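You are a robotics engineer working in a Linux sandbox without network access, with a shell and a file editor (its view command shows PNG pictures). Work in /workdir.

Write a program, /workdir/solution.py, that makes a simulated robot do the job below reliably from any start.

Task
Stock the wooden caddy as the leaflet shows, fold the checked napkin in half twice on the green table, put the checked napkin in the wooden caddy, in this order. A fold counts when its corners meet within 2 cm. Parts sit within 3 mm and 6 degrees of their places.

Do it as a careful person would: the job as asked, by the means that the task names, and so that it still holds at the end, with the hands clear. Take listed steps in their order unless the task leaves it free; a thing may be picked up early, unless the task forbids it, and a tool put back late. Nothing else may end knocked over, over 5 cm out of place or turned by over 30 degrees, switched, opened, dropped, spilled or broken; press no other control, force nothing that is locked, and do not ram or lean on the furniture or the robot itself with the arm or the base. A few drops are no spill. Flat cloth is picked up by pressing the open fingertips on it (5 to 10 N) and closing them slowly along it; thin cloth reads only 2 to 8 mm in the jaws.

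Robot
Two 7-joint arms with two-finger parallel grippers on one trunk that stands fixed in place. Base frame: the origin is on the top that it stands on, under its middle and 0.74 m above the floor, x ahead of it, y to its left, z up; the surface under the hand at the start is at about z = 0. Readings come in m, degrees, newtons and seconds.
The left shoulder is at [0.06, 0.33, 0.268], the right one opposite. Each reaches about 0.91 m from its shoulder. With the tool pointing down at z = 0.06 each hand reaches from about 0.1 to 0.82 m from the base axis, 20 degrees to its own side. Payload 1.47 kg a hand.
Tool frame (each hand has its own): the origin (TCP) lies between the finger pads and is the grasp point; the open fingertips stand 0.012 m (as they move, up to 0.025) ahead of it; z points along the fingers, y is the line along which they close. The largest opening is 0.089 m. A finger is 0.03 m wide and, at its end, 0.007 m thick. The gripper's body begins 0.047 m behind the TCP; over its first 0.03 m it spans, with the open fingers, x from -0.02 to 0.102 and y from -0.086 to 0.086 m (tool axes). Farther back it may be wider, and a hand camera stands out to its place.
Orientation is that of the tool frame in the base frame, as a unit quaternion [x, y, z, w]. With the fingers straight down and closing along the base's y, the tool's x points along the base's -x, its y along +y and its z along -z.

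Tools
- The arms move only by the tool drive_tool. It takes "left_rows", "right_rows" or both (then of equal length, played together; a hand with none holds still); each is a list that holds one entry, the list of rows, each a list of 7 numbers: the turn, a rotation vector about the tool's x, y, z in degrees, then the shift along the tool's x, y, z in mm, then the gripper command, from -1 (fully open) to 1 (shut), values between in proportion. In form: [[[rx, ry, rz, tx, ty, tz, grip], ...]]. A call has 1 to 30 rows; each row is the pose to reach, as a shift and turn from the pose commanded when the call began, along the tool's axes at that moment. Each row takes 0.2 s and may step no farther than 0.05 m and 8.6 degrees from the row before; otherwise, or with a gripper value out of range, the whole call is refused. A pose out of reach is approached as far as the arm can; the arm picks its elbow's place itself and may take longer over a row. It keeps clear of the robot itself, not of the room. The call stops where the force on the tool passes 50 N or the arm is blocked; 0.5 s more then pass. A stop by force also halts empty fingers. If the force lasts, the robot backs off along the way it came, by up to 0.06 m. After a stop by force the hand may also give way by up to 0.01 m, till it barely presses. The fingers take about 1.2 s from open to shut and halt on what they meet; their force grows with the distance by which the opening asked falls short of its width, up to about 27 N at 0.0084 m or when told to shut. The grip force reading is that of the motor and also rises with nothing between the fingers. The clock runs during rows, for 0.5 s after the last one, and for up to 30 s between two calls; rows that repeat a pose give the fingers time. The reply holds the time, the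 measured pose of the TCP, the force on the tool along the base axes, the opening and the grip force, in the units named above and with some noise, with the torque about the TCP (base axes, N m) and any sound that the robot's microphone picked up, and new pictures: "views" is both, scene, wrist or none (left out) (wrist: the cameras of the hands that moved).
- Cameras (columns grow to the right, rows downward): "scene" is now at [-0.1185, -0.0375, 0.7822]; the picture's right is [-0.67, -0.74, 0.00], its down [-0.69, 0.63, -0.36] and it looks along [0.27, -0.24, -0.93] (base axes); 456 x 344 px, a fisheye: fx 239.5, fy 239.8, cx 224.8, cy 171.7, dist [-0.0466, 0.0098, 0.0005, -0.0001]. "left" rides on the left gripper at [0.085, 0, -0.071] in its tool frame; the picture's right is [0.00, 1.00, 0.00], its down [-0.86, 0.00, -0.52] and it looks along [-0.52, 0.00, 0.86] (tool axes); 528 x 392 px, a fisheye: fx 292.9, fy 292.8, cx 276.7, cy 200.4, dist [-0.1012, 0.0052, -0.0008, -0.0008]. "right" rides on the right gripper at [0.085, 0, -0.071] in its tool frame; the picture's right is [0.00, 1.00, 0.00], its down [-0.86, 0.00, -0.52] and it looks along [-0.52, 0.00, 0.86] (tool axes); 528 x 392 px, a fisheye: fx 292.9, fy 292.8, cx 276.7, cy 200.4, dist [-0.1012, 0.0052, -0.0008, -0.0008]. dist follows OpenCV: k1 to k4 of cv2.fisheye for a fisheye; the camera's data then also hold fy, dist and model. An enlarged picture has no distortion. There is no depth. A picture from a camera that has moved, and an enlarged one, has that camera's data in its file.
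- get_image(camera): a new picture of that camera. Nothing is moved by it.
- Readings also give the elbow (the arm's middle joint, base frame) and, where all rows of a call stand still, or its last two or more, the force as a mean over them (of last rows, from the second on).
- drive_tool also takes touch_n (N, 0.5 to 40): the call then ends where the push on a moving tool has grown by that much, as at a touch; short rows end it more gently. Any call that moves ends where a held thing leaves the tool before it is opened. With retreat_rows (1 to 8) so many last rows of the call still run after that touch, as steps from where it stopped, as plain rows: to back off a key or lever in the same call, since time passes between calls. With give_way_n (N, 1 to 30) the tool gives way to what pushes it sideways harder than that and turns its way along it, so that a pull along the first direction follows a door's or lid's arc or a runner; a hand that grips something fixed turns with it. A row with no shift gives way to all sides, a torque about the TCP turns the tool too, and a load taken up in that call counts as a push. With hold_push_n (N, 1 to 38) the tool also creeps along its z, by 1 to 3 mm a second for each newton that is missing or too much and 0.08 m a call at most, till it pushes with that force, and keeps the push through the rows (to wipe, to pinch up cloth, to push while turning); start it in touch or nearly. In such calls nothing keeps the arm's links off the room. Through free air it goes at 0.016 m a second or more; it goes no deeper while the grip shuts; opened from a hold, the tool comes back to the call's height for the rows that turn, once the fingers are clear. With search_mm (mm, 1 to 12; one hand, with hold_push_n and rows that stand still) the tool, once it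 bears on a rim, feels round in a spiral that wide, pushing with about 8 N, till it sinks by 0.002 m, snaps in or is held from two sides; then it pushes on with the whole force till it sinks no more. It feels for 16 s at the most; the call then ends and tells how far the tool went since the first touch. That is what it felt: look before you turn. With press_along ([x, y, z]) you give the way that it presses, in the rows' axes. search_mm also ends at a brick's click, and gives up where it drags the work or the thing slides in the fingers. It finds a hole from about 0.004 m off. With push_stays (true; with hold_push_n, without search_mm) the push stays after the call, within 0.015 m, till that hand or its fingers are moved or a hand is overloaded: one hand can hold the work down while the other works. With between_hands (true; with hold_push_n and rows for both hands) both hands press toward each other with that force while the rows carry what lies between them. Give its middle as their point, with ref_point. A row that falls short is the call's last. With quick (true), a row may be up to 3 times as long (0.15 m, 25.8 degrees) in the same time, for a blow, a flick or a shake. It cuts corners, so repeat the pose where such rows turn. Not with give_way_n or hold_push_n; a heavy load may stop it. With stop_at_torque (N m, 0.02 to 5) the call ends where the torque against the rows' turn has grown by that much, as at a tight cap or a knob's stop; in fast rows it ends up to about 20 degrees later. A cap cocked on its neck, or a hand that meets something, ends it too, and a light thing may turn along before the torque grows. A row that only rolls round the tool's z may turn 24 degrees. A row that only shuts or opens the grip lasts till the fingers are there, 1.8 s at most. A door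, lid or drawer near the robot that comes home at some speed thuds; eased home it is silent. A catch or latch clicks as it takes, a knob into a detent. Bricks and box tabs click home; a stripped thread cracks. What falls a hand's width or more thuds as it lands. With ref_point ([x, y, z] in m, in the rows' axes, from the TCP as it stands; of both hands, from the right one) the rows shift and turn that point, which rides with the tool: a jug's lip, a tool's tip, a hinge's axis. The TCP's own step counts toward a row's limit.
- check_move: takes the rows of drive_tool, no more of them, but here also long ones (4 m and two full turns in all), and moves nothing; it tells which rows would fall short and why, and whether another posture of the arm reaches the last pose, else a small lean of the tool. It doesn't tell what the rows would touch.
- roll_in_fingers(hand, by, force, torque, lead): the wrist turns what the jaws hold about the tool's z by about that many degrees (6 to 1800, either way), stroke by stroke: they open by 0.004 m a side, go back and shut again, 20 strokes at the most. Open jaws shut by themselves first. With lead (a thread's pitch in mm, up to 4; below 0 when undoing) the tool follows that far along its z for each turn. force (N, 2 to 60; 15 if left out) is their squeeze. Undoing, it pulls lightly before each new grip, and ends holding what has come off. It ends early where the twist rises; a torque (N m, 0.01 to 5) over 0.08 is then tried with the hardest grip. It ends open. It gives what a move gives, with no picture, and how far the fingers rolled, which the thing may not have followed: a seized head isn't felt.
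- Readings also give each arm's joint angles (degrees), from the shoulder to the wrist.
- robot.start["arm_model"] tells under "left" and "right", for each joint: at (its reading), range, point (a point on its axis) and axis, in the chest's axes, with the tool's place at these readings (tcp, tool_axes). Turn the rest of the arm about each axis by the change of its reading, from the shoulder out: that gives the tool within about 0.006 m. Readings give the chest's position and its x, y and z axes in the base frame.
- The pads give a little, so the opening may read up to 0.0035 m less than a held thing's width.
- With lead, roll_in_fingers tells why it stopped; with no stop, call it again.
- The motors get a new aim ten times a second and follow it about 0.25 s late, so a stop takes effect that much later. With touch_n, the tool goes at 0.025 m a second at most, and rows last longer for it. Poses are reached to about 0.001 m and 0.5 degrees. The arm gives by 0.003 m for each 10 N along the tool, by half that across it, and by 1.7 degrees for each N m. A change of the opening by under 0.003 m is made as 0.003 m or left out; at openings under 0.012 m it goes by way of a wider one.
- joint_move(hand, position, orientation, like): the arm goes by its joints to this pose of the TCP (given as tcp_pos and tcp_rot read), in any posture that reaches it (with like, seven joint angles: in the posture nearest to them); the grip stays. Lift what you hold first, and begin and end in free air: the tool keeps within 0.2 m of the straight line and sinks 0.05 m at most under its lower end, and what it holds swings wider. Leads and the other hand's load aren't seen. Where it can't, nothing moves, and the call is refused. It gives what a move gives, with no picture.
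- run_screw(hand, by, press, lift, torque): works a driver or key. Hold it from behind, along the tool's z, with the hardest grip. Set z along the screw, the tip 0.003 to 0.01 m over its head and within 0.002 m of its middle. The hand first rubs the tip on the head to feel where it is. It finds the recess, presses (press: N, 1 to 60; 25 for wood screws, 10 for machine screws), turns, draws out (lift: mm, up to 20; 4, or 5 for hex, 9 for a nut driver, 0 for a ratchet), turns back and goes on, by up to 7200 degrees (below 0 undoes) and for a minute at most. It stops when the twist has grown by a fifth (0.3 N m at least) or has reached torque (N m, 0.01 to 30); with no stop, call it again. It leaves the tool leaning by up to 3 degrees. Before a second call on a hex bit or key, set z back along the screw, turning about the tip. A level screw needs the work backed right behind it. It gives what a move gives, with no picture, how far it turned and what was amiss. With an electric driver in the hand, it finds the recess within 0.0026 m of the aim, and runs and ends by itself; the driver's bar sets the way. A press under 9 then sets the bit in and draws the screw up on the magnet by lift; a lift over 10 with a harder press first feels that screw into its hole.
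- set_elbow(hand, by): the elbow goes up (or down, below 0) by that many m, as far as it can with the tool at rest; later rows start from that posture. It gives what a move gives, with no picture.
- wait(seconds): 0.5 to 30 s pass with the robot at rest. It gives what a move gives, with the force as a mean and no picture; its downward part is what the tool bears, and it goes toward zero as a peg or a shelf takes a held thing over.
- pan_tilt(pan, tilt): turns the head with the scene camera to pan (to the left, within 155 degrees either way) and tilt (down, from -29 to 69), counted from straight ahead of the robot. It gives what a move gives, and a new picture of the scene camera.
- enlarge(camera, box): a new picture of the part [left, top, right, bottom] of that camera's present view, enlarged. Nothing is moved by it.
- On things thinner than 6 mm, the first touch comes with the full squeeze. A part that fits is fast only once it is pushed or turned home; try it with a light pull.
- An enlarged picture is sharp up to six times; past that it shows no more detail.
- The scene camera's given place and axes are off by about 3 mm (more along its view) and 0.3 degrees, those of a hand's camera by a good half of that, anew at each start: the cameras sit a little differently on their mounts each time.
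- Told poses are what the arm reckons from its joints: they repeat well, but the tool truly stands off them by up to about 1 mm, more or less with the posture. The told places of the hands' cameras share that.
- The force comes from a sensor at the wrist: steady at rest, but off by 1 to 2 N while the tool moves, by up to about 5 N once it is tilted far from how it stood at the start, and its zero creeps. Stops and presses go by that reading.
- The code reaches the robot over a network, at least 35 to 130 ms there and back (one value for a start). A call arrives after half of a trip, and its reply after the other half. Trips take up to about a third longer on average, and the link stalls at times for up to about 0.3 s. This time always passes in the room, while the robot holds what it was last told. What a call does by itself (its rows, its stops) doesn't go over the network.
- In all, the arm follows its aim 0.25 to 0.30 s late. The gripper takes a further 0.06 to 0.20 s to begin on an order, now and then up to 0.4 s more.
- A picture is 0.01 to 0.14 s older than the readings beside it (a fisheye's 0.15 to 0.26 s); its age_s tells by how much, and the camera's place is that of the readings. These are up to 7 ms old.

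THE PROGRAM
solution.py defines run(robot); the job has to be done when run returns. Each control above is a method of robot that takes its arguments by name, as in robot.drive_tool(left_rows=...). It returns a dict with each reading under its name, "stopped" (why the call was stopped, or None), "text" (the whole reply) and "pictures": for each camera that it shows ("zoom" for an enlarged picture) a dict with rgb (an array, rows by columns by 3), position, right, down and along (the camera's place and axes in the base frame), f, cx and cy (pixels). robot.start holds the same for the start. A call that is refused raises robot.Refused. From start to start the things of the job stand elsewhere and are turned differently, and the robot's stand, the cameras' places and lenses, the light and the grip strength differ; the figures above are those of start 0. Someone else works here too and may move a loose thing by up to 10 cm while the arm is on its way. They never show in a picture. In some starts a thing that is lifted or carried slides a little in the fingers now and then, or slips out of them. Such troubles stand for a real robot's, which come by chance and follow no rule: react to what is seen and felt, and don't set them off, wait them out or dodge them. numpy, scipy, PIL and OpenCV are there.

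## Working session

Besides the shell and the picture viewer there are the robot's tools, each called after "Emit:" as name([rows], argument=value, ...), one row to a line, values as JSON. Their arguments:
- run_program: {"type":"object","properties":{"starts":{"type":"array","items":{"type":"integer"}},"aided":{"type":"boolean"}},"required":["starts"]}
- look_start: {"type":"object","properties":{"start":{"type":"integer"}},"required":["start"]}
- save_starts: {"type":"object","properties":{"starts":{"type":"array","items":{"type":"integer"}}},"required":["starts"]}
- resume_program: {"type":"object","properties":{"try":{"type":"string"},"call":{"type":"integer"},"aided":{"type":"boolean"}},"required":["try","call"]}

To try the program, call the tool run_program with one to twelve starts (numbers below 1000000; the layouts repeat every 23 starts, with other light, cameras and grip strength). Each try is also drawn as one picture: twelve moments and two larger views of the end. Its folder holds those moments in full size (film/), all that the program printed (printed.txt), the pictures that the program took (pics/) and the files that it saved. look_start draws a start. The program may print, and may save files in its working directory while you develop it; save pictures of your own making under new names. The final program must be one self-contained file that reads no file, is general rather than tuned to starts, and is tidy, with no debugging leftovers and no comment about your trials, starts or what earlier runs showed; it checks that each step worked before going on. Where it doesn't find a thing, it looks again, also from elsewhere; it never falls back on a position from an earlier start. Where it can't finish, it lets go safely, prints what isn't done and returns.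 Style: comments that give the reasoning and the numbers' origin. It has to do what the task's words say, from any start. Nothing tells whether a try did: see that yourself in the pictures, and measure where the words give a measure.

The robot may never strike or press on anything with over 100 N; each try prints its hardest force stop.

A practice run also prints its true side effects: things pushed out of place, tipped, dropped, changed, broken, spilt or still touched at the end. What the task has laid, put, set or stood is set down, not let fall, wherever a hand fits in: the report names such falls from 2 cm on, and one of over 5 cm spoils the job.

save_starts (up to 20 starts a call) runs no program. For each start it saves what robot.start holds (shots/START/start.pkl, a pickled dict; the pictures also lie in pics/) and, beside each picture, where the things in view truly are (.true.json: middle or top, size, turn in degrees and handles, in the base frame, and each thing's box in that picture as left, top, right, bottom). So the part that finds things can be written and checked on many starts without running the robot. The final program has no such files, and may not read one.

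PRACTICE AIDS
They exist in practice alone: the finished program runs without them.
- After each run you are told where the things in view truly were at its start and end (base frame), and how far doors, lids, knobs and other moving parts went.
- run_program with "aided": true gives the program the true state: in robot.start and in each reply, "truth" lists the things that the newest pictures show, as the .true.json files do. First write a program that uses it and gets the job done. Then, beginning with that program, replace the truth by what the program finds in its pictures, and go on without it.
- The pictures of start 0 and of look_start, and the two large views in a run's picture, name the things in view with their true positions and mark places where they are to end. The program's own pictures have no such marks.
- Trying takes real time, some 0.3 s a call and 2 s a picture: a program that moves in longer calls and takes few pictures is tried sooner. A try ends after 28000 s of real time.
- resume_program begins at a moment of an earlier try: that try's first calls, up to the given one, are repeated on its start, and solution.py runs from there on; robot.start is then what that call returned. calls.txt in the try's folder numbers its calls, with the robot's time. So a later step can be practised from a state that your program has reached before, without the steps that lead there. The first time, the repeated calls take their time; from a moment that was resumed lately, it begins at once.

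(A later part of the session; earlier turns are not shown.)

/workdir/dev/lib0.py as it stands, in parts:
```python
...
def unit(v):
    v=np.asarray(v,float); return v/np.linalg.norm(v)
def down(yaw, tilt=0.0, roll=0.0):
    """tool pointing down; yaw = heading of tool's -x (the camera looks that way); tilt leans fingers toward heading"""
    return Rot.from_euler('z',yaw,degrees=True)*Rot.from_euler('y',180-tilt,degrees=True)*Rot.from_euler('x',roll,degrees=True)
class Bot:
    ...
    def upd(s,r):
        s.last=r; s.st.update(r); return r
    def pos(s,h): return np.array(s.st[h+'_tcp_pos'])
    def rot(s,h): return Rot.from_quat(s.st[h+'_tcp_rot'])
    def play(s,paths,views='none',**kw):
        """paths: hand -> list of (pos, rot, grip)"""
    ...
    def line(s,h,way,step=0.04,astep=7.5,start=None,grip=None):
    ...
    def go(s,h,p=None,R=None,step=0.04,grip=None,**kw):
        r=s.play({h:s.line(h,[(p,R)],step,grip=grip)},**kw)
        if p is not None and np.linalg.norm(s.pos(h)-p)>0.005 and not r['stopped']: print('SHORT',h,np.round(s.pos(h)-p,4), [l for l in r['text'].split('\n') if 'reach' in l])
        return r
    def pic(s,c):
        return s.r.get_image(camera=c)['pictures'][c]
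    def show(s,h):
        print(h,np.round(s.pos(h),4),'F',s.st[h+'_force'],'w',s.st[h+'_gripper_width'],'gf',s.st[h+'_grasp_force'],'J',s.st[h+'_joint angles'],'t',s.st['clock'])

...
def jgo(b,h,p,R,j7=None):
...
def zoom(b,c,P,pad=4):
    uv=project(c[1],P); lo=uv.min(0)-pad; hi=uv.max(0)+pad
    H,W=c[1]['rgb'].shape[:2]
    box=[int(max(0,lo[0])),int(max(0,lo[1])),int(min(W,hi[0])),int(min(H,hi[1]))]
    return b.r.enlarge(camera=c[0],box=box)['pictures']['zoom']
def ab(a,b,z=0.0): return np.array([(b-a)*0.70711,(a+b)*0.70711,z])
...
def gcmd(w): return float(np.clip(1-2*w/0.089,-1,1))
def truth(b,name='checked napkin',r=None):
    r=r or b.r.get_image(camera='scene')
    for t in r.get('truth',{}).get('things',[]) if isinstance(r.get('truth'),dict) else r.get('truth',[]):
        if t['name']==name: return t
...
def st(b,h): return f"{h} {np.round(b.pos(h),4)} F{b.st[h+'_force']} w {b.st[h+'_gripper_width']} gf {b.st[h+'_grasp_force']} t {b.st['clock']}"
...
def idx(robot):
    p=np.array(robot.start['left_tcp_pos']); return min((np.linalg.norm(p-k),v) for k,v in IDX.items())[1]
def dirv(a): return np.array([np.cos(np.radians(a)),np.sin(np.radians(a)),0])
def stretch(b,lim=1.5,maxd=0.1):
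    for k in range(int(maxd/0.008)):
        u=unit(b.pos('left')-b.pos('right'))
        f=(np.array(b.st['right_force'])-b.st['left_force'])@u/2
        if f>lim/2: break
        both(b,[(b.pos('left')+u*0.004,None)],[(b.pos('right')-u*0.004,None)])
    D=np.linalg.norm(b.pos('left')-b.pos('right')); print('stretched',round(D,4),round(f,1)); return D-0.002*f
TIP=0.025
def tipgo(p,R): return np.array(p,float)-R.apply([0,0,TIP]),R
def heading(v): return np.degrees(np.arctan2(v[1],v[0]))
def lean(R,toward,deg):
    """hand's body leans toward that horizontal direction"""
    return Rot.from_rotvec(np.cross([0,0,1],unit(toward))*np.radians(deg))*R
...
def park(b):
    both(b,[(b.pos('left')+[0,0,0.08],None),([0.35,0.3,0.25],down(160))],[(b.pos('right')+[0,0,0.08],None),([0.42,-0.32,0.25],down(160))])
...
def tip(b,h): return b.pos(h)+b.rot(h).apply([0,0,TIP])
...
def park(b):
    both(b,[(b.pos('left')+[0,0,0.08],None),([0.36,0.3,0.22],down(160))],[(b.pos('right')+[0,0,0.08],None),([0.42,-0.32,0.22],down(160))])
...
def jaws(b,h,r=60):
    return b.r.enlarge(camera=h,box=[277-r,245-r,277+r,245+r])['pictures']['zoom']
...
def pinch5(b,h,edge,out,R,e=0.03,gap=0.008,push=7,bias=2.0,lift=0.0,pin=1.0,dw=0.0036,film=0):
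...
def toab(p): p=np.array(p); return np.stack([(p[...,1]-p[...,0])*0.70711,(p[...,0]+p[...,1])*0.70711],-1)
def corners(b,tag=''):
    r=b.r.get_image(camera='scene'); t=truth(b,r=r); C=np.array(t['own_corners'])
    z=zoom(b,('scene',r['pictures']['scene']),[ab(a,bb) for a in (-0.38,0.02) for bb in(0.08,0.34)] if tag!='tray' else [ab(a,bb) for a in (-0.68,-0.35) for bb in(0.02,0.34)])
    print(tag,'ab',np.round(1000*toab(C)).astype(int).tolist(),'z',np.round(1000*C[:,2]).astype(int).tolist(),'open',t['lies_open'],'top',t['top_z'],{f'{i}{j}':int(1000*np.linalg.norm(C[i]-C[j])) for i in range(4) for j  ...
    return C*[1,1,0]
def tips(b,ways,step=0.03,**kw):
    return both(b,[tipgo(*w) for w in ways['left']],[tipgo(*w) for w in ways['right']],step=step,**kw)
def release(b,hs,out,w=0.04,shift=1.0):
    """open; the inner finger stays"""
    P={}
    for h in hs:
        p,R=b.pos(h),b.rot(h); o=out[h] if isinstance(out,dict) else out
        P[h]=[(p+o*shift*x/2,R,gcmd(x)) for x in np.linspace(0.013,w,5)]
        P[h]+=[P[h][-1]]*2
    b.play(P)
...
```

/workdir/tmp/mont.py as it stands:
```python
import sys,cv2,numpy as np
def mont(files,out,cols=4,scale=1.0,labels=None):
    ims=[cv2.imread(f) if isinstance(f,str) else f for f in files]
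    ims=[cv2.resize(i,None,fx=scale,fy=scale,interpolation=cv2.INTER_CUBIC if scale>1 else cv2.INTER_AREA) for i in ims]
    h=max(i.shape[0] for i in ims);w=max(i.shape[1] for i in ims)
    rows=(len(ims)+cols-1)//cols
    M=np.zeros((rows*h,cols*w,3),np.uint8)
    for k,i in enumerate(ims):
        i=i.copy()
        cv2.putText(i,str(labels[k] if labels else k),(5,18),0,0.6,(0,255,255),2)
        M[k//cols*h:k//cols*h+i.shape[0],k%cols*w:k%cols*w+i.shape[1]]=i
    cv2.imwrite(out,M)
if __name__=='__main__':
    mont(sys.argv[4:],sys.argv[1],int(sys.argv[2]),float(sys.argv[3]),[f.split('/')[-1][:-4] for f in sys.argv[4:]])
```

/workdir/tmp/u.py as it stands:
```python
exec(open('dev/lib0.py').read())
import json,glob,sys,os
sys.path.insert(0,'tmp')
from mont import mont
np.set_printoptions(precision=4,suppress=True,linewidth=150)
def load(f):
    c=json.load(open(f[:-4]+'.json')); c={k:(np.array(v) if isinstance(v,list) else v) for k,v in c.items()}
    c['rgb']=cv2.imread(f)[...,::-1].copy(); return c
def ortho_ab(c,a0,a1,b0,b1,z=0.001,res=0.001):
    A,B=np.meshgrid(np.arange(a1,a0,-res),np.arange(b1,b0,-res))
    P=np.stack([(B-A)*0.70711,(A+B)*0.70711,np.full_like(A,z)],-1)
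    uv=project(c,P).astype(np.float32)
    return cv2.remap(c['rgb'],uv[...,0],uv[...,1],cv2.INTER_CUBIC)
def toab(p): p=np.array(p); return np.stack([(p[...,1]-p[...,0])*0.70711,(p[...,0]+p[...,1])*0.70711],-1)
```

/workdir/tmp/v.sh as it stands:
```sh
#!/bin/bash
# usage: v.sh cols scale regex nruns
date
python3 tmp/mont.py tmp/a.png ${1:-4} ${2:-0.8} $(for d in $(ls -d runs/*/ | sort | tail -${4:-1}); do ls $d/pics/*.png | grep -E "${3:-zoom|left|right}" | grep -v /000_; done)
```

View /workdir/tmp/a.png

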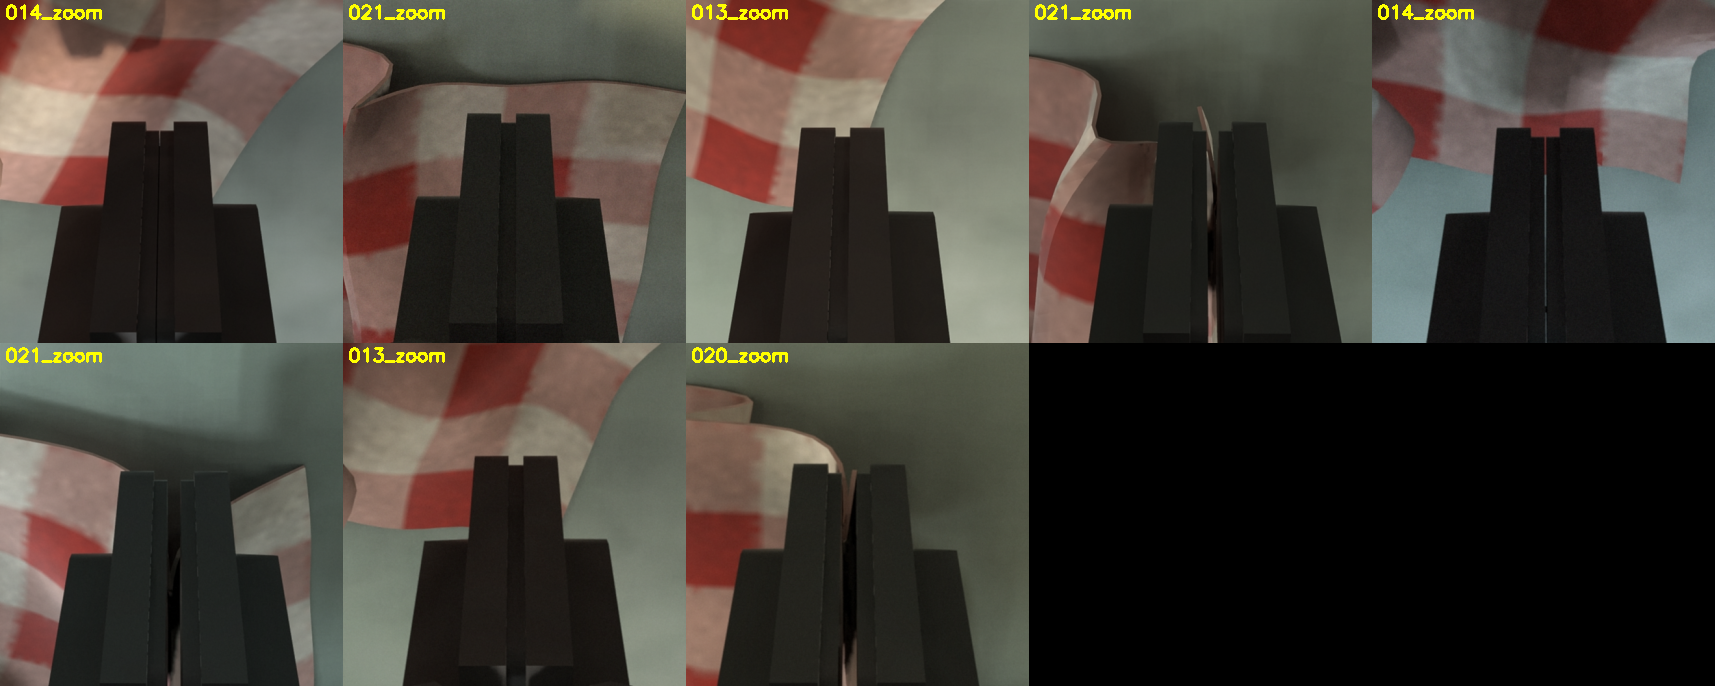

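```bash
cd /workdir; head -8 runs/015_start0/calls.txt; cat >> dev/lib0.py <<'E'
def wrench(b,h): return np.array(b.st[h+'_force']),np.array(b.st[h+'_wrist_torque'])
def cop(b,h,zero):
    F,T=wrench(b,h); F=F-zero[0]; T=T-zero[1]
    r=np.array([(-TIP*F[0]-T[1])/F[2],(T[0]-TIP*F[1])/F[2],0]); return r,F
E
cat > dev/e1.py <<'E'
def run(robot):
    b=Bot(robot)
    for h,p,R,out in (('left',np.array([0.33,0.12,0]),down(49),dirv(139)),('right',np.array([0.27,-0.17,0]),down(125),dirv(215))):
      for push in (7,14):
        S=[]
        for bias in (-3,-1.5,-0.7,0,0.7,1.5,3):
            Q=lean(R,out,bias) if bias else R
            b.play({h:b.line(h,[tipgo(p+[0,0,0.07 if not S and push==7 else 0.008],Q),tipgo(p+[0,0,0.006],Q)],grip=gcmd(0.036))})
            b.upd(robot.wait(seconds=0.5)); z=wrench(b,h)
            b.play({h:[(b.pos(h),b.rot(h),gcmd(0.036))]*10},hold_push_n=push)
            r,F=cop(b,h,z); e=(b.rot(h)*Q.inv()).as_rotvec(degrees=True)
            S.append(f"{bias}:{1000*r@out:.0f},{1000*r@np.cross(out,[0,0,1]):.0f},z{1000*tip(b,h)[2]:.1f},e{e@np.cross([0,0,1],out):.1f}")
        print(h,push,' '.join(S))
      b.go(h,b.pos(h)+[0,0,0.1])
    C=np.array(truth(b)['own_corners'])*[1,1,0]
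    pinch5(b,'left',C[3]+0.015*dirv(229),dirv(139),down(49),e=0.026,lift=0.02,film=1)
E
cat dev/lib0.py dev/e1.py > solution.py
```

```text
1 2.3 s joint_move
2 3.6 s drive_tool
3 6.7 s joint_move
4 8.2 s pan_tilt
5 8.2 s get_image
6 10.1 s drive_tool
7 12.3 s drive_tool
8 14.1 s drive_tool
```

Emit:
resume_program(try="runs/015_start0", call=4, aided=true)

```text
start 0: the program ran to its end; ended at 150 s after 100 calls; force stops 0; side effects: none; picture: runs/016_start0/film.png
truly, at the start (base frame, m): white shaker middle [0.717, -0.297, 0.048], turned 135.0 degrees; black shaker middle [0.674, -0.419, 0.048], turned 135.0 degrees; red sauce bottle middle [0.552, -0.462, 0.055], turned 135.0 degrees; green sauce bottle middle [0.729, -0.364, 0.055], turned 135.0 degrees; orange sauce bottle middle [0.607, -0.407, 0.055], turned 135.0 degrees; ranch bottle middle [0.662, -0.352, 0.055], turned 135.0 degrees; lime juice bottle middle [0.619, -0.474, 0.055], turned 135.0 degrees; checked napkin middle [0.194, 0.027, 0.014], its own corners [[0.247, 0.031, 0.001], [0.231, -0.056, 0.004], [0.12, -0.092, 0.001], [0.168, 0.155, 0.001]], 35% lying open; green table top [0.214, -0.26, 0.0], turned 135.0 degrees; wooden caddy top [0.508, -0.227, 0.006], turned 135.0 degrees; table caddy leaflet middle [0.249, -0.608, 0.133], turned 127.0 degrees; wooden caddy middle [0.486, -0.249, 0.015], turned 135.0 degrees; bottle board middle [0.654, -0.4, 0.004], turned 135.0 degrees
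truly, at the end (base frame, m): white shaker middle [0.717, -0.297, 0.048], turned 135.0 degrees; black shaker middle [0.674, -0.419, 0.048], turned 135.0 degrees; red sauce bottle middle [0.552, -0.462, 0.055], turned 135.0 degrees; green sauce bottle middle [0.729, -0.364, 0.055], turned 135.0 degrees; orange sauce bottle middle [0.607, -0.407, 0.055], turned 135.0 degrees; ranch bottle middle [0.662, -0.352, 0.055], turned 135.0 degrees; lime juice bottle middle [0.619, -0.474, 0.055], turned 135.0 degrees; checked napkin middle [0.194, 0.029, 0.014], its own corners [[0.247, 0.031, 0.001], [0.23, -0.056, 0.004], [0.105, -0.093, 0.001], [0.19, 0.15, 0.001]], 36% lying open; green table top [0.214, -0.26, 0.0], turned 135.0 degrees; wooden caddy top [0.508, -0.227, 0.006], turned 135.0 degrees; wooden caddy middle [0.486, -0.249, 0.015], turned 135.0 degrees; table caddy leaflet middle [0.249, -0.608, 0.133], turned 127.0 degrees
left 7 -3:-21,-12,z-0.2,e0.6 -1.5:-13,-4,z-0.8,e-0.0 -0.7:-14,-3,z-0.9,e-0.1 0:3,5,z-0.9,e-0.5 0.7:19,-10,z-0.5,e-0.2 1.5:25,8,z0.3,e-0.1 3:26,-1,z0.6,e-0.1
stopped: stopped in row 2 (left hand): the held thing left the tool; the commanded pose is now the measured one
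stopped: stopped in row 2 (left hand): the held thing left the tool; the commanded pose is now the measured one
stopped: stopped in row 2 (left hand): the held thing left the tool; the commanded pose is now the measured one
stopped: stopped in row 2 (left hand): the held thing left the tool; the commanded pose is now the measured one
left 14 -3:-2,-1,z-1.4,e1.0 -1.5:4,-1,z-1.3,e-0.1 -0.7:8,-2,z-1.1,e-0.1 0:8,-1,z-0.8,e-0.3 0.7:23,0,z-0.7,e-0.4 1.5:22,6,z-0.4,e-0.3 3:23,-3,z0.3,e0.1
right 7 -3:-24,-9,z0.4,e0.7 -1.5:-28,-4,z-0.1,e-0.0 -0.7:-19,-2,z-0.4,e-0.3 0:3,-6,z-0.1,e-0.2 0.7:13,-4,z0.0,e-0.4 1.5:31,2,z0.6,e0.1 3:24,3,z1.3,e0.1
stopped: stopped in row 2 (right hand): the held thing left the tool; the commanded pose is now the measured one
stopped: stopped in row 2 (right hand): the held thing left the tool; the commanded pose is now the measured one
stopped: stopped in row 2 (right hand): the held thing left the tool; the commanded pose is now the measured one
stopped: stopped in row 2 (right hand): the held thing left the tool; the commanded pose is now the measured one
right 14 -3:-0,-4,z-0.8,e0.9 -1.5:3,0,z-0.7,e-0.2 -0.7:0,-2,z-0.4,e-0.2 0:6,-4,z-0.1,e-0.2 0.7:17,-1,z-0.2,e-0.4 1.5:25,-9,z0.4,e-0.3 3:23,1,z1.0,e0.1
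pinch left [ 0.1 -0.8  0.5] F[-1.6, 2.2, 6.8] T[0.09, 0.05, -0.01] w 0.0 22.0
```

```bash
cd /workdir; tmp/v.sh 6 0.55 zoom 1
```

```text
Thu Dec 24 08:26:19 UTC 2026
```

View /workdir/tmp/a.png

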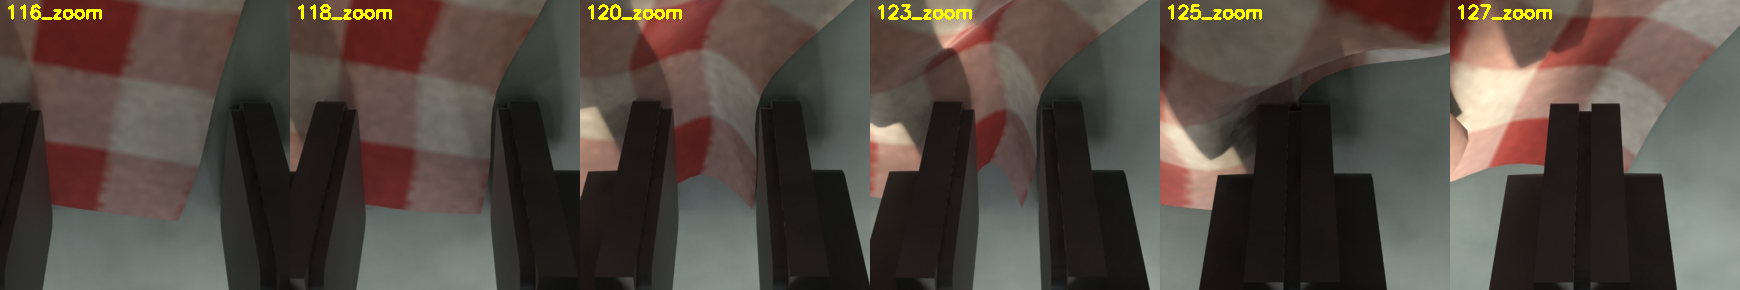

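```bash
cd /workdir; cat >> dev/lib0.py <<'E'
def pinch6(b,h,edge,out,R,e=0.03,gap=0.006,t=0.001,push=8,lift=0.0,dw=0.0036,film=0,pin=1.0,hover=0.05,maxb=12):
    """t: how much higher the inner fingertip stands than the outer one"""
    w=e+gap; edge=np.array([edge[0],edge[1],0.0]); p=edge+out*(gap-w/2)
    def Rw(x): return lean(R,out,min(maxb,np.degrees(t/(x+0.009)))+1e-6)
    b.play({h:b.line(h,[tipgo(p+[0,0,hover],Rw(w)),tipgo(p+[0,0,0.018],Rw(w)),tipgo(p+[0,0,0.005+t],Rw(w))],grip=gcmd(w))})
    z=wrench(b,h)
    b.play({h:[(b.pos(h),b.rot(h),gcmd(w))]*7},hold_push_n=push)
    r,F=cop(b,h,z); s0=f"z{1000*tip(b,h)[2]:.1f} cop{1000*r@out:.0f} F{F[2]:.1f}"
    q=tip(b,h); E=b.rot(h)*Rw(w).inv()
    ws=list(np.linspace(w,0.013,int((w-0.013)/dw)+1))[1:]
    rows=[(*tipgo(q-out*pin*(w-x)/2,E*Rw(x)),gcmd(x)) for x in ws]
    rows+=[(*rows[-1][:2],1)]*2
    if film: jaws(b,h)
    r=b.play({h:rows},hold_push_n=push)
    w1=b.st[h+'_gripper_width']
    if lift: r=b.go(h,b.pos(h)+[0,0,lift])
    if film: jaws(b,h)
    print('pinch',h,s0,'w',w1,b.st[h+'_gripper_width'],b.st[h+'_grasp_force'],r['stopped'] or '')
    return b.st[h+'_gripper_width']>0.0005
def fold1(b,e=0.026,inset=0.015,a0=-0.185,b0=0.13,zr=0.006,**kw):
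    C=np.array(truth(b)['own_corners'])*[1,1,0]
    ok=pinch6(b,'left',C[3]+inset*dirv(229),dirv(139),down(49),e=e,lift=0.02,**kw); jaws(b,'left')
    ok&=pinch6(b,'right',C[2]+inset*dirv(125),dirv(215),down(125),e=e,lift=0.02,**kw); jaws(b,'right')
    if not ok: return False
    tips(b,{'left':[([0.2,0.13,0.12],down(75)),([0.24,0.135,0.25],down(90)),(ab(a0+0.135,b0,0.38),down(135))],'right':[([0.17,-0.1,0.12],down(110)),([0.2,-0.135,0.25],down(100)),(ab(a0-0.135,b0,0.38),down(135))]})
    D=stretch(b)
    R=down(135)
    W=[(b0,0.34),(b0+0.01,0.315),(b0+0.07,0.245),(b0+0.2,0.125)]
    tips(b,{h:[(ab(a0+s*D/2,x,z),R) for x,z in W] for h,s in(('left',1),('right',-1))})
    C=corners(b,'laid')
    u=unit(C[0]-C[1]); back=np.cross(u,[0,0,1]); back*=np.sign(back@UB); m=(C[0]+C[1])/2; R=down(heading(u))
    W=[(0.15,0.13),(0.09,0.10),(0.05,0.06),(e-0.002,0.02),(e-0.002,zr)]
    tips(b,{h:[(m+u*s*D/2+back*x+[0,0,z],R) for x,z in W] for h,s in(('left',1),('right',-1))},step=0.02)
    jaws(b,'right')
    release(b,['left','right'],-back)
    park(b)
    return True
def begin(b):
    jgo(b,'left',[0.22,0.16,0.2],down(49))
    b.go('right',[0.45,-0.45,0.40])
    jgo(b,'right',[0.25,-0.15,0.2],down(125))
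    b.r.pan_tilt(pan=0,tilt=69)
E
cat > dev/e1.py <<'E'
def run(robot):
    b=Bot(robot); k=idx(robot); begin(b)
    if not fold1(b,**[dict(e=0.026,t=0.0008),dict(e=0.028,gap=-0.005,t=0)][k%2]): return
    C=corners(b,'fold1')
E
cat dev/lib0.py dev/e1.py > solution.py
```

```text
(no output)
```

Emit:
run_program(starts=[0,1], aided=true)

```text
start 0: the program ran to its end; ended at 31 s after 15 calls; force stops 0; side effects: none; picture: runs/017_start0/film.png
truly, at the start (base frame, m): white shaker middle [0.717, -0.297, 0.048], turned 135.0 degrees; black shaker middle [0.674, -0.419, 0.048], turned 135.0 degrees; red sauce bottle middle [0.552, -0.462, 0.055], turned 135.0 degrees; green sauce bottle middle [0.729, -0.364, 0.055], turned 135.0 degrees; orange sauce bottle middle [0.607, -0.407, 0.055], turned 135.0 degrees; ranch bottle middle [0.662, -0.352, 0.055], turned 135.0 degrees; lime juice bottle middle [0.619, -0.474, 0.055], turned 135.0 degrees; checked napkin middle [0.194, 0.027, 0.014], its own corners [[0.247, 0.031, 0.001], [0.231, -0.056, 0.004], [0.12, -0.092, 0.001], [0.168, 0.155, 0.001]], 35% lying open; green table top [0.214, -0.26, 0.0], turned 135.0 degrees; wooden caddy top [0.508, -0.227, 0.006], turned 135.0 degrees; table caddy leaflet middle [0.249, -0.608, 0.133], turned 127.0 degrees; wooden caddy middle [0.486, -0.249, 0.015], turned 135.0 degrees; bottle board middle [0.654, -0.4, 0.004], turned 135.0 degrees
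truly, at the end (base frame, m): white shaker middle [0.717, -0.297, 0.048], turned 135.0 degrees; black shaker middle [0.674, -0.419, 0.048], turned 135.0 degrees; red sauce bottle middle [0.552, -0.462, 0.055], turned 135.0 degrees; green sauce bottle middle [0.729, -0.364, 0.055], turned 135.0 degrees; orange sauce bottle middle [0.607, -0.407, 0.055], turned 135.0 degrees; ranch bottle middle [0.662, -0.352, 0.055], turned 135.0 degrees; lime juice bottle middle [0.619, -0.474, 0.055], turned 135.0 degrees; checked napkin middle [0.194, 0.029, 0.014], its own corners [[0.247, 0.031, 0.001], [0.23, -0.055, 0.003], [0.107, -0.092, 0.001], [0.186, 0.153, 0.001]], 35% lying open; green table top [0.214, -0.26, 0.0], turned 135.0 degrees; wooden caddy top [0.508, -0.227, 0.006], turned 135.0 degrees; wooden caddy middle [0.486, -0.249, 0.015], turned 135.0 degrees
pinch left z0.2 cop-6 F6.5 w 0.0 0.0 0.0 
pinch right z1.8 cop23 F7.2 w 0.0 0.0 0.2

start 1: the program ran to its end; ended at 33 s after 15 calls; force stops 0; side effects: none; picture: runs/017_start1/film.png
truly, at the start (base frame, m): white shaker middle [0.717, -0.297, 0.048], turned 135.0 degrees; black shaker middle [0.674, -0.419, 0.048], turned 135.0 degrees; red sauce bottle middle [0.552, -0.462, 0.055], turned 135.0 degrees; green sauce bottle middle [0.729, -0.364, 0.055], turned 135.0 degrees; orange sauce bottle middle [0.607, -0.407, 0.055], turned 135.0 degrees; ranch bottle middle [0.662, -0.352, 0.055], turned 135.0 degrees; lime juice bottle middle [0.619, -0.474, 0.055], turned 135.0 degrees; checked napkin middle [0.194, 0.027, 0.014], its own corners [[0.247, 0.031, 0.001], [0.231, -0.056, 0.004], [0.12, -0.092, 0.001], [0.168, 0.155, 0.001]], 35% lying open; green table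 top [0.214, -0.26, 0.0], turned 135.0 degrees; wooden caddy top [0.508, -0.227, 0.006], turned 135.0 degrees; table caddy leaflet middle [0.346, -0.633, 0.133], turned 123.0 degrees; wooden caddy middle [0.486, -0.249, 0.015], turned 135.0 degrees
truly, at the end (base frame, m): white shaker middle [0.717, -0.297, 0.048], turned 135.0 degrees; black shaker middle [0.674, -0.419, 0.048], turned 135.0 degrees; red sauce bottle middle [0.552, -0.462, 0.055], turned 135.0 degrees; green sauce bottle middle [0.729, -0.364, 0.055], turned 135.0 degrees; orange sauce bottle middle [0.607, -0.407, 0.055], turned 135.0 degrees; ranch bottle middle [0.662, -0.352, 0.055], turned 135.0 degrees; lime juice bottle middle [0.619, -0.474, 0.055], turned 135.0 degrees; checked napkin middle [0.194, 0.027, 0.014], its own corners [[0.247, 0.031, 0.001], [0.23, -0.055, 0.003], [0.122, -0.091, 0.001], [0.17, 0.154, 0.001]], 35% lying open; green table top [0.214, -0.26, 0.0], turned 135.0 degrees; wooden caddy top [0.508, -0.227, 0.006], turned 135.0 degrees; wooden caddy middle [0.486, -0.249, 0.015], turned 135.0 degrees
pinch left z1.6 cop12 F3.1 w 0.0 0.0 0.1 
pinch right z1.5 cop-5 F9.2 w 0.0009 0.0009 0.0
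```

```bash
cd /workdir; tmp/v.sh 5 0.65 zoom 2
```

```text
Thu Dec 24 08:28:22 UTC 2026
```

View /workdir/tmp/a.png

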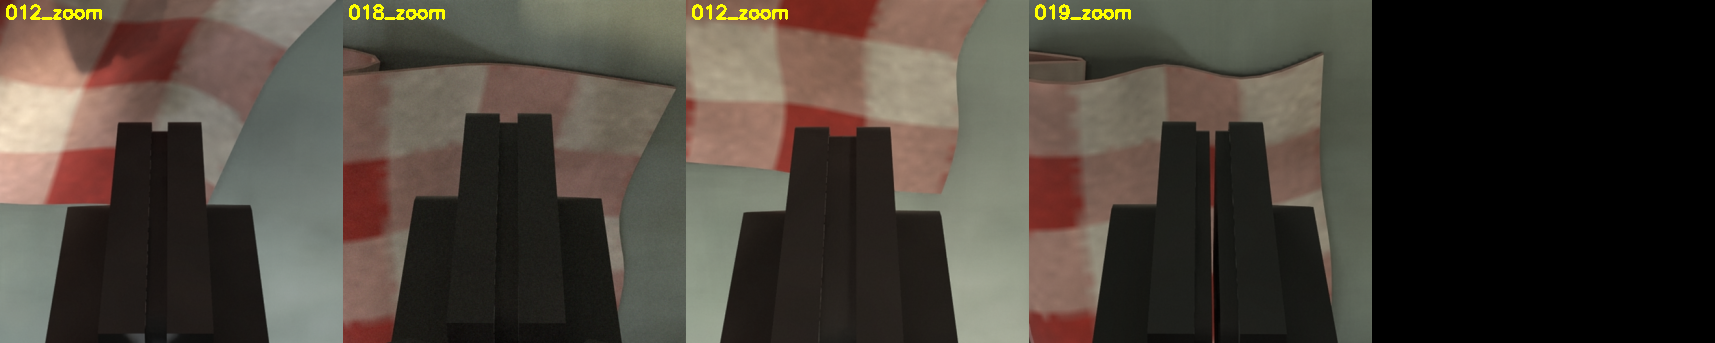

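```bash
cd /workdir; cat >> dev/lib0.py <<'E'
def drag(b,h,p,d,R,push=3,z0=0.006,step=0.008):
    p=np.array([p[0],p[1],0.0])
    b.play({h:b.line(h,[tipgo(p+[0,0,0.05],R),tipgo(p+[0,0,z0+0.012],R),tipgo(p+[0,0,z0],R)],grip=gcmd(0.013))})
    b.play({h:[(b.pos(h),b.rot(h),gcmd(0.013))]*6},hold_push_n=push)
    b.play({h:b.line(h,[(b.pos(h)+d,None)],step)},hold_push_n=push)
    b.go(h,b.pos(h)+[0,0,0.04])
def unpinch(b,h,out,w,push=4,pin=1.0):
    b.play({h:[(b.pos(h),b.rot(h),1)]*6},hold_push_n=push)
    p,R=b.pos(h),b.rot(h)
    rows=[(p+out*pin*x/2,R,gcmd(x)) for x in np.linspace(0.013,w,8)]
    r=b.play({h:rows+[rows[-1]]*2},hold_push_n=push)
    b.go(h,b.pos(h)+[0,0,0.03])
def fold1(b,e=0.055,inset=0.015,a0=-0.185,b0=0.13,zr=0.008,gap=-0.006,mode=0,**kw):
    C=np.array(truth(b)['own_corners'])*[1,1,0]
    drag(b,'right',C[2]+0.016*dirv(125)-0.016*dirv(215),0.04*dirv(215),down(125))
    C=corners(b,'dragged')
    ok=pinch6(b,'left',C[3]+inset*dirv(229),dirv(139),down(49),e=e,gap=gap,lift=0.02,**kw); jaws(b,'left')
    ok&=pinch6(b,'right',C[2]+inset*dirv(125),dirv(215),down(125),e=e,gap=gap,lift=0.02,**kw); jaws(b,'right')
    if not ok: return False
    tips(b,{'left':[([0.2,0.13,0.12],down(75)),([0.24,0.135,0.25],down(90)),(ab(a0+0.135,b0,0.36),down(135))],'right':[([0.17,-0.1,0.12],down(110)),([0.2,-0.135,0.25],down(100)),(ab(a0-0.135,b0,0.36),down(135))]})
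    D=stretch(b)
    R=down(135); L=0.33-e
    W=[(b0,L+0.02),(b0+0.01,L-0.005),(b0+0.07,L-0.07),(b0+0.2,L-0.19)]
    tips(b,{h:[(ab(a0+s*D/2,x,z),R) for x,z in W] for h,s in(('left',1),('right',-1))})
    C=corners(b,'laid')
    u=unit(C[0]-C[1]); back=np.cross(u,[0,0,1]); back*=np.sign(back@UB); m=(C[0]+C[1])/2; R=down(heading(u))
    W=[(0.16,0.09),(0.11,0.075),(0.075,0.045),(e,0.02),(e,zr)]
    tips(b,{h:[(m+u*s*D/2+back*x+[0,0,z],R) for x,z in W] for h,s in(('left',1),('right',-1))},step=0.02)
    jaws(b,'right')
    if mode==0:
        for h in('left','right'): unpinch(b,h,-back,e+gap)
    else: release(b,['left','right'],-back,w=e+gap+0.01)
    park(b)
    return True
E
cat > dev/e1.py <<'E'
def run(robot):
    b=Bot(robot); k=idx(robot); begin(b)
    if not fold1(b,**[dict(e=0.055,t=0),dict(e=0.045,gap=0.006,t=0.0008,mode=1)][k%2]): return
    C=corners(b,'fold1')
E
cat dev/lib0.py dev/e1.py > solution.py
```

```text
(no output)
```

Emit:
run_program(starts=[0,1], aided=true)

```text
start 0: the program ran to its end; ended at 68 s after 42 calls; force stops 0; side effects: none; picture: runs/018_start0/film.png
truly, at the start (base frame, m): white shaker middle [0.717, -0.297, 0.048], turned 135.0 degrees; black shaker middle [0.674, -0.419, 0.048], turned 135.0 degrees; red sauce bottle middle [0.552, -0.462, 0.055], turned 135.0 degrees; green sauce bottle middle [0.729, -0.364, 0.055], turned 135.0 degrees; orange sauce bottle middle [0.607, -0.407, 0.055], turned 135.0 degrees; ranch bottle middle [0.662, -0.352, 0.055], turned 135.0 degrees; lime juice bottle middle [0.619, -0.474, 0.055], turned 135.0 degrees; checked napkin middle [0.194, 0.027, 0.014], its own corners [[0.247, 0.031, 0.001], [0.231, -0.056, 0.004], [0.12, -0.092, 0.001], [0.168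, 0.155, 0.001]], 35% lying open; green table top [0.214, -0.26, 0.0], turned 135.0 degrees; wooden caddy top [0.508, -0.227, 0.006], turned 135.0 degrees; table caddy leaflet middle [0.249, -0.608, 0.133], turned 127.0 degrees; wooden caddy middle [0.486, -0.249, 0.015], turned 135.0 degrees; bottle board middle [0.654, -0.4, 0.004], turned 135.0 degrees
truly, at the end (base frame, m): white shaker middle [0.717, -0.297, 0.048], turned 135.0 degrees; black shaker middle [0.674, -0.419, 0.048], turned 135.0 degrees; red sauce bottle middle [0.552, -0.462, 0.055], turned 135.0 degrees; green sauce bottle middle [0.729, -0.364, 0.055], turned 135.0 degrees; orange sauce bottle middle [0.607, -0.407, 0.055], turned 135.0 degrees; ranch bottle middle [0.662, -0.352, 0.055], turned 135.0 degrees; lime juice bottle middle [0.619, -0.474, 0.055], turned 135.0 degrees; checked napkin middle [0.273, 0.019, 0.005], its own corners [[0.099, 0.073, 0.001], [0.364, -0.119, 0.001], [0.38, -0.106, 0.001], [0.151, 0.106, 0.006]], 45% lying open; green table top [0.214, -0.26, 0.0], turned 135.0 degrees; wooden caddy top [0.508, -0.227, 0.006], turned 135.0 degrees; wooden caddy middle [0.486, -0.249, 0.015], turned 135.0 degrees; bottle board middle [0.654, -0.4, 0.004], turned 135.0 degrees; table caddy leaflet middle [0.249, -0.608, 0.133], turned 127.0 degrees; soup bowl middle [0.368, 0.679, 0.194], turned -135.0 degrees
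dragged ab [[-153, 197], [-202, 123], [-141, -21], [-10, 229]] z [1, 4, 1, 1] open 0.39 top 0.049 {'10': 88}
pinch left z-0.5 cop-11 F7.3 w 0.0024 0.0024 8.4 
pinch right z-0.3 cop1 F7.9 w 0.0024 0.0024 10.0 
stretched 0.3166 3.2
laid ab [[-26, 127], [-343, 158], [-351, 326], [-18, 320]] z [1, 1, 68, 72] open 0.6 top 0.101 {}
fold1 ab [[-18, 122], [-342, 173], [-344, 194], [-32, 182]] z [1, 1, 1, 6] open 0.45 top 0.031 {'21': 20, '30': 61}

start 1: the program ran to its end; ended at 59 s after 37 calls; force stops 0; side effects: none; picture: runs/018_start1/film.png
truly, at the start (base frame, m): white shaker middle [0.717, -0.297, 0.048], turned 135.0 degrees; black shaker middle [0.674, -0.419, 0.048], turned 135.0 degrees; red sauce bottle middle [0.552, -0.462, 0.055], turned 135.0 degrees; green sauce bottle middle [0.729, -0.364, 0.055], turned 135.0 degrees; orange sauce bottle middle [0.607, -0.407, 0.055], turned 135.0 degrees; ranch bottle middle [0.662, -0.352, 0.055], turned 135.0 degrees; lime juice bottle middle [0.619, -0.474, 0.055], turned 135.0 degrees; checked napkin middle [0.194, 0.027, 0.014], its own corners [[0.247, 0.031, 0.001], [0.231, -0.056, 0.004], [0.12, -0.092, 0.001], [0.168, 0.155, 0.001]], 35% lying open; green table top [0.214, -0.26, 0.0], turned 135.0 degrees; wooden caddy top [0.508, -0.227, 0.006], turned 135.0 degrees; table caddy leaflet middle [0.346, -0.633, 0.133], turned 123.0 degrees; wooden caddy middle [0.486, -0.249, 0.015], turned 135.0 degrees
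truly, at the end (base frame, m): white shaker middle [0.717, -0.297, 0.048], turned 135.0 degrees; black shaker middle [0.674, -0.419, 0.048], turned 135.0 degrees; red sauce bottle middle [0.552, -0.462, 0.055], turned 135.0 degrees; green sauce bottle middle [0.729, -0.364, 0.055], turned 135.0 degrees; orange sauce bottle middle [0.607, -0.407, 0.055], turned 135.0 degrees; ranch bottle middle [0.662, -0.352, 0.055], turned 135.0 degrees; lime juice bottle middle [0.619, -0.474, 0.055], turned 135.0 degrees; checked napkin middle [0.275, 0.011, 0.003], its own corners [[0.145, 0.109, 0.001], [0.345, -0.14, 0.001], [0.371, -0.124, 0.002], [0.158, 0.131, 0.003]], 52% lying open; green table top [0.214, -0.26, 0.0], turned 135.0 degrees; wooden caddy top [0.508, -0.227, 0.006], turned 135.0 degrees; wooden caddy middle [0.486, -0.249, 0.015], turned 135.0 degrees; bottle board middle [0.654, -0.4, 0.004], turned 135.0 degrees; table caddy leaflet middle [0.346, -0.633, 0.133], turned 123.0 degrees; soup bowl middle [0.368, 0.679, 0.194], turned -135.0 degrees
dragged ab [[-153, 197], [-202, 123], [-141, -23], [-10, 229]] z [1, 4, 1, 1] open 0.39 top 0.049 {'10': 88}
pinch left z-1.4 cop6 F6.5 w 0.0033 0.0024 3.9 
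pinch right z-1.6 cop-2 F4.9 w 0.002 0.002 27.9 
stretched 0.3145 1.6
laid ab [[-23, 171], [-343, 145], [-352, 330], [-17, 330]] z [1, 1, 95, 96] open 0.66 top 0.111 {}
fold1 ab [[-25, 180], [-343, 145], [-350, 175], [-19, 204]] z [1, 1, 2, 3] open 0.52 top 0.019 {'21': 30, '30': 25}
```

```bash
cd /workdir; tmp/v.sh 6 0.6 zoom 2
```

```text
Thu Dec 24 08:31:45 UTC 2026
```

View /workdir/tmp/a.png

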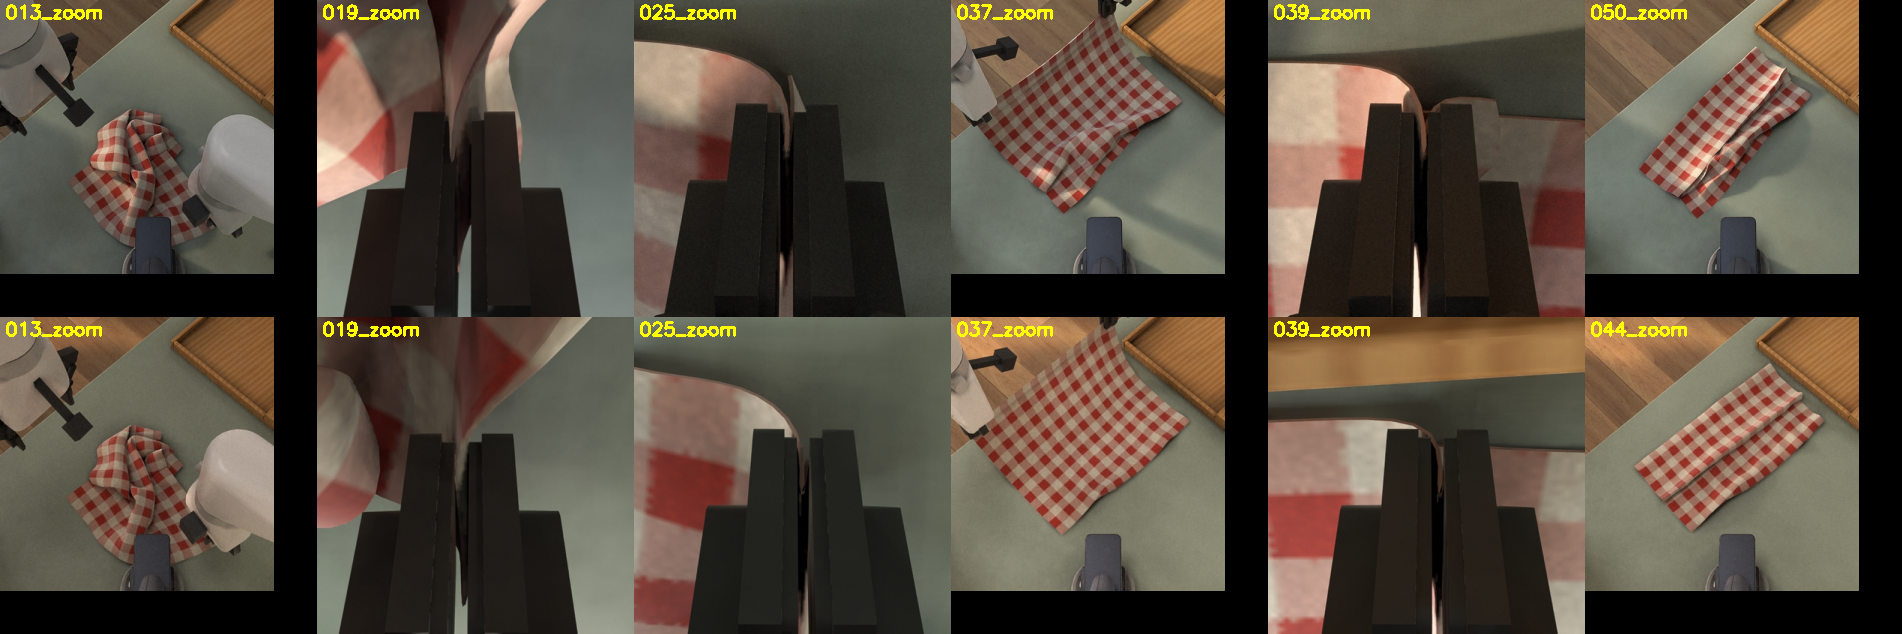

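```bash
cd /workdir; cat > tmp/o.py <<'E'
import sys; exec(open('tmp/u.py').read())
# usage: o.py cols res a0 a1 b0 b1 files
cols=int(sys.argv[1]); res=float(sys.argv[2])/1000; A=[float(x)/1000 for x in sys.argv[3:7]]; fs=sys.argv[7:]
ims=[]
for f in fs:
    im=ortho_ab(load(f),*A,res=res)[...,::-1].copy()
    for a in np.arange(np.ceil(A[0]*10)/10,A[1],0.1): cv2.putText(im,f'|{a:.1f}',(int((A[1]-a)/res)-2,im.shape[0]-3),0,0.4,(255,255,0))
    for a in np.arange(np.ceil(A[2]*10)/10,A[3],0.1): cv2.putText(im,f'_{a:.1f}',(0,int((A[3]-a)/res)),0,0.4,(255,255,0))
    ims.append(im)
mont(ims,'tmp/a.png',cols,1.0,[f.split('/')[1]+' '+f.split('/')[-1][:3] for f in fs])
E
python3 tmp/o.py 2 0.6 -380 20 90 340 runs/018_start0/pics/{037,050}_zoom.png runs/018_start1/pics/{037,044}_zoom.png
```

```text
(no output)
```

View /workdir/tmp/a.png

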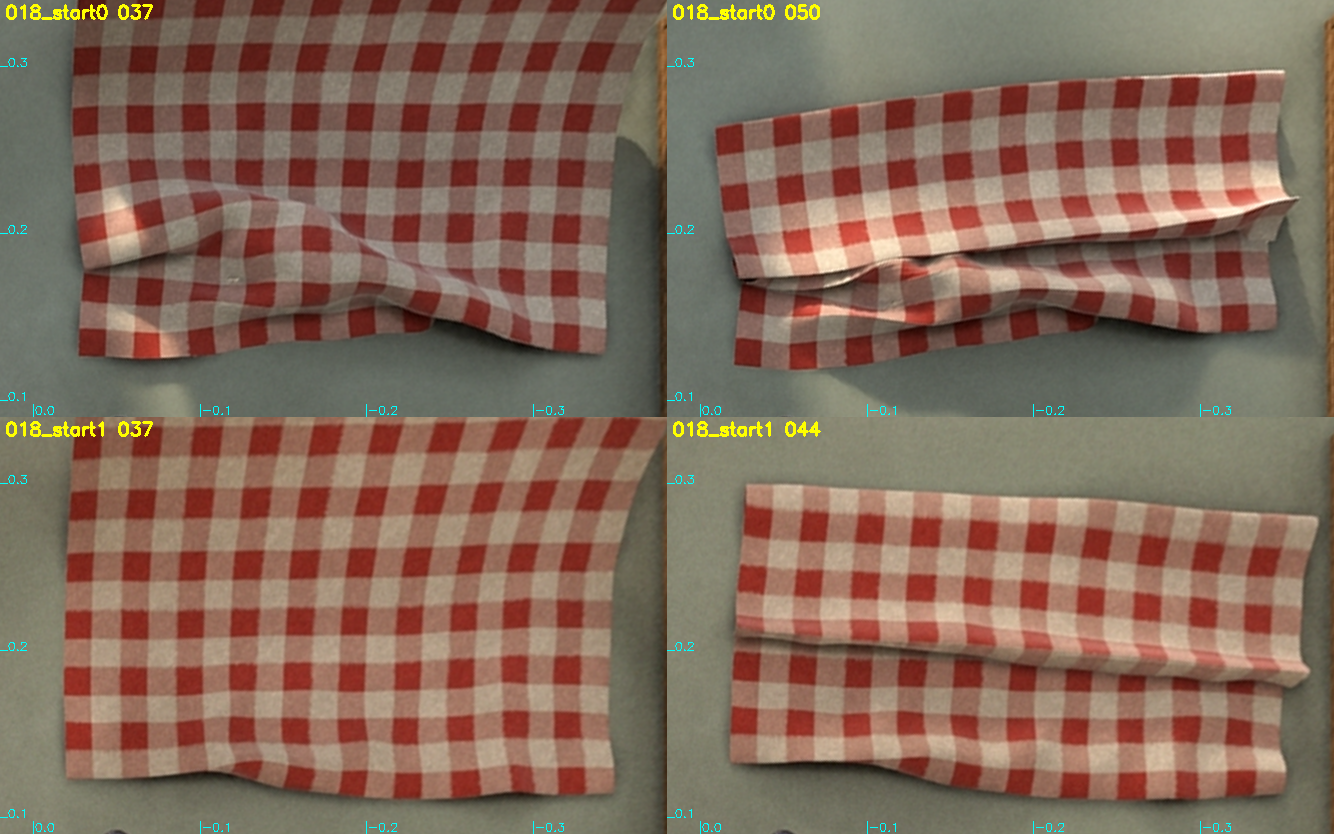

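```bash
cd /workdir; cat >> dev/lib0.py <<'E'
def letgo(b,hs,w=0.03,back=0.045):
    b.play({h:[(b.pos(h),b.rot(h),gcmd(0.012))]*2+b.line(h,[(b.pos(h)-b.rot(h).apply([0,0,back])+[0,0,0.006],None)],0.012,grip=gcmd(w)) for h in hs})
def fold1(b,e=0.038,inset=0.015,a0=-0.18,b0=0.325,zr=0.014,gap=0.006,th=40,**kw):
    C=np.array(truth(b)['own_corners'])*[1,1,0]
    drag(b,'right',C[2]+0.016*dirv(125)-0.016*dirv(215),0.04*dirv(215),down(125))
    C=np.array(truth(b)['own_corners'])*[1,1,0]
    ok=pinch6(b,'left',C[3]+inset*dirv(229),dirv(139),down(49),e=e,gap=gap,lift=0.02,**kw); jaws(b,'left')
    ok&=pinch6(b,'right',C[2]+inset*dirv(125),dirv(215),down(125),e=e,gap=gap,lift=0.02,**kw); jaws(b,'right')
    if not ok: return False
    tips(b,{'left':[([0.2,0.13,0.12],down(75)),([0.24,0.135,0.25],down(90)),(ab(a0+0.14,0.3,0.36),down(135))],'right':[([0.17,-0.1,0.12],down(110)),([0.2,-0.135,0.25],down(100)),(ab(a0-0.14,0.3,0.36),down(135))]})
    D=stretch(b)
    R=down(135); L=0.33-e
    W=[(0.40,L+0.05),(0.40,L-0.06),(0.33,L-0.075),(0.2,0.145),(b0-0.235,0.10)]
    tips(b,{h:[(ab(a0+s*D/2,x,z),R) for x,z in W] for h,s in(('left',1),('right',-1))},step=0.025)
    C=corners(b,'laid')
    u=unit(C[0]-C[1]); fw=np.cross(u,[0,0,1]); fw*=np.sign(fw@UB); m=(C[0]+C[1])/2; R=down(heading(u))
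    W=[(0.17,0.125,5),(0.11,0.10,20),(0.065,0.06,th),(e,0.025,th),(e,zr,th)]
    tips(b,{h:[(m+u*s*D/2-fw*x+[0,0,z],lean(R,fw,l)) for x,z,l in W] for h,s in(('left',1),('right',-1))},step=0.02)
    jaws(b,'right')
    letgo(b,['left','right'])
    park(b)
    return True
def corners(b,tag=''):
    r=b.r.get_image(camera='scene'); t=truth(b,r=r); C=np.array(t['own_corners'])
    z=zoom(b,('scene',r['pictures']['scene']),[ab(a,bb) for a in (-0.38,0.02) for bb in(0.1,0.38)] if tag!='tray' else [ab(a,bb) for a in (-0.68,-0.35) for bb in(0.02,0.34)])
    print(tag,'ab',np.round(1000*toab(C)).astype(int).tolist(),'z',np.round(1000*C[:,2]).astype(int).tolist(),'open',t['lies_open'],'top',t['top_z'],{f'{i}{j}':int(1000*np.linalg.norm(C[i]-C[j])) for i in range(4) for j in range(i) if np.linalg.norm(C[i]-C[j])<0.12})
    return C*[1,1,0]
E
cat > dev/e1.py <<'E'
def run(robot):
    b=Bot(robot); k=idx(robot); begin(b)
    if not fold1(b,**[dict(e=0.038,t=0.0008),dict(e=0.044,t=0.0008,th=45)][k%2]): return
    C=corners(b,'fold1')
    if k==0:
        jgo(b,'right',[0.42,-0.1,0.12],down(180)); b.go('right',b.pos('right'),grip=1)
        p=b.pic('scene'); zoom(b,('scene',p),[[0.42,y,z] for y in(-0.2,0) for z in(0.08,0.3)]); b.show('right')
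E
cat dev/lib0.py dev/e1.py > solution.py
```

```text
(no output)
```

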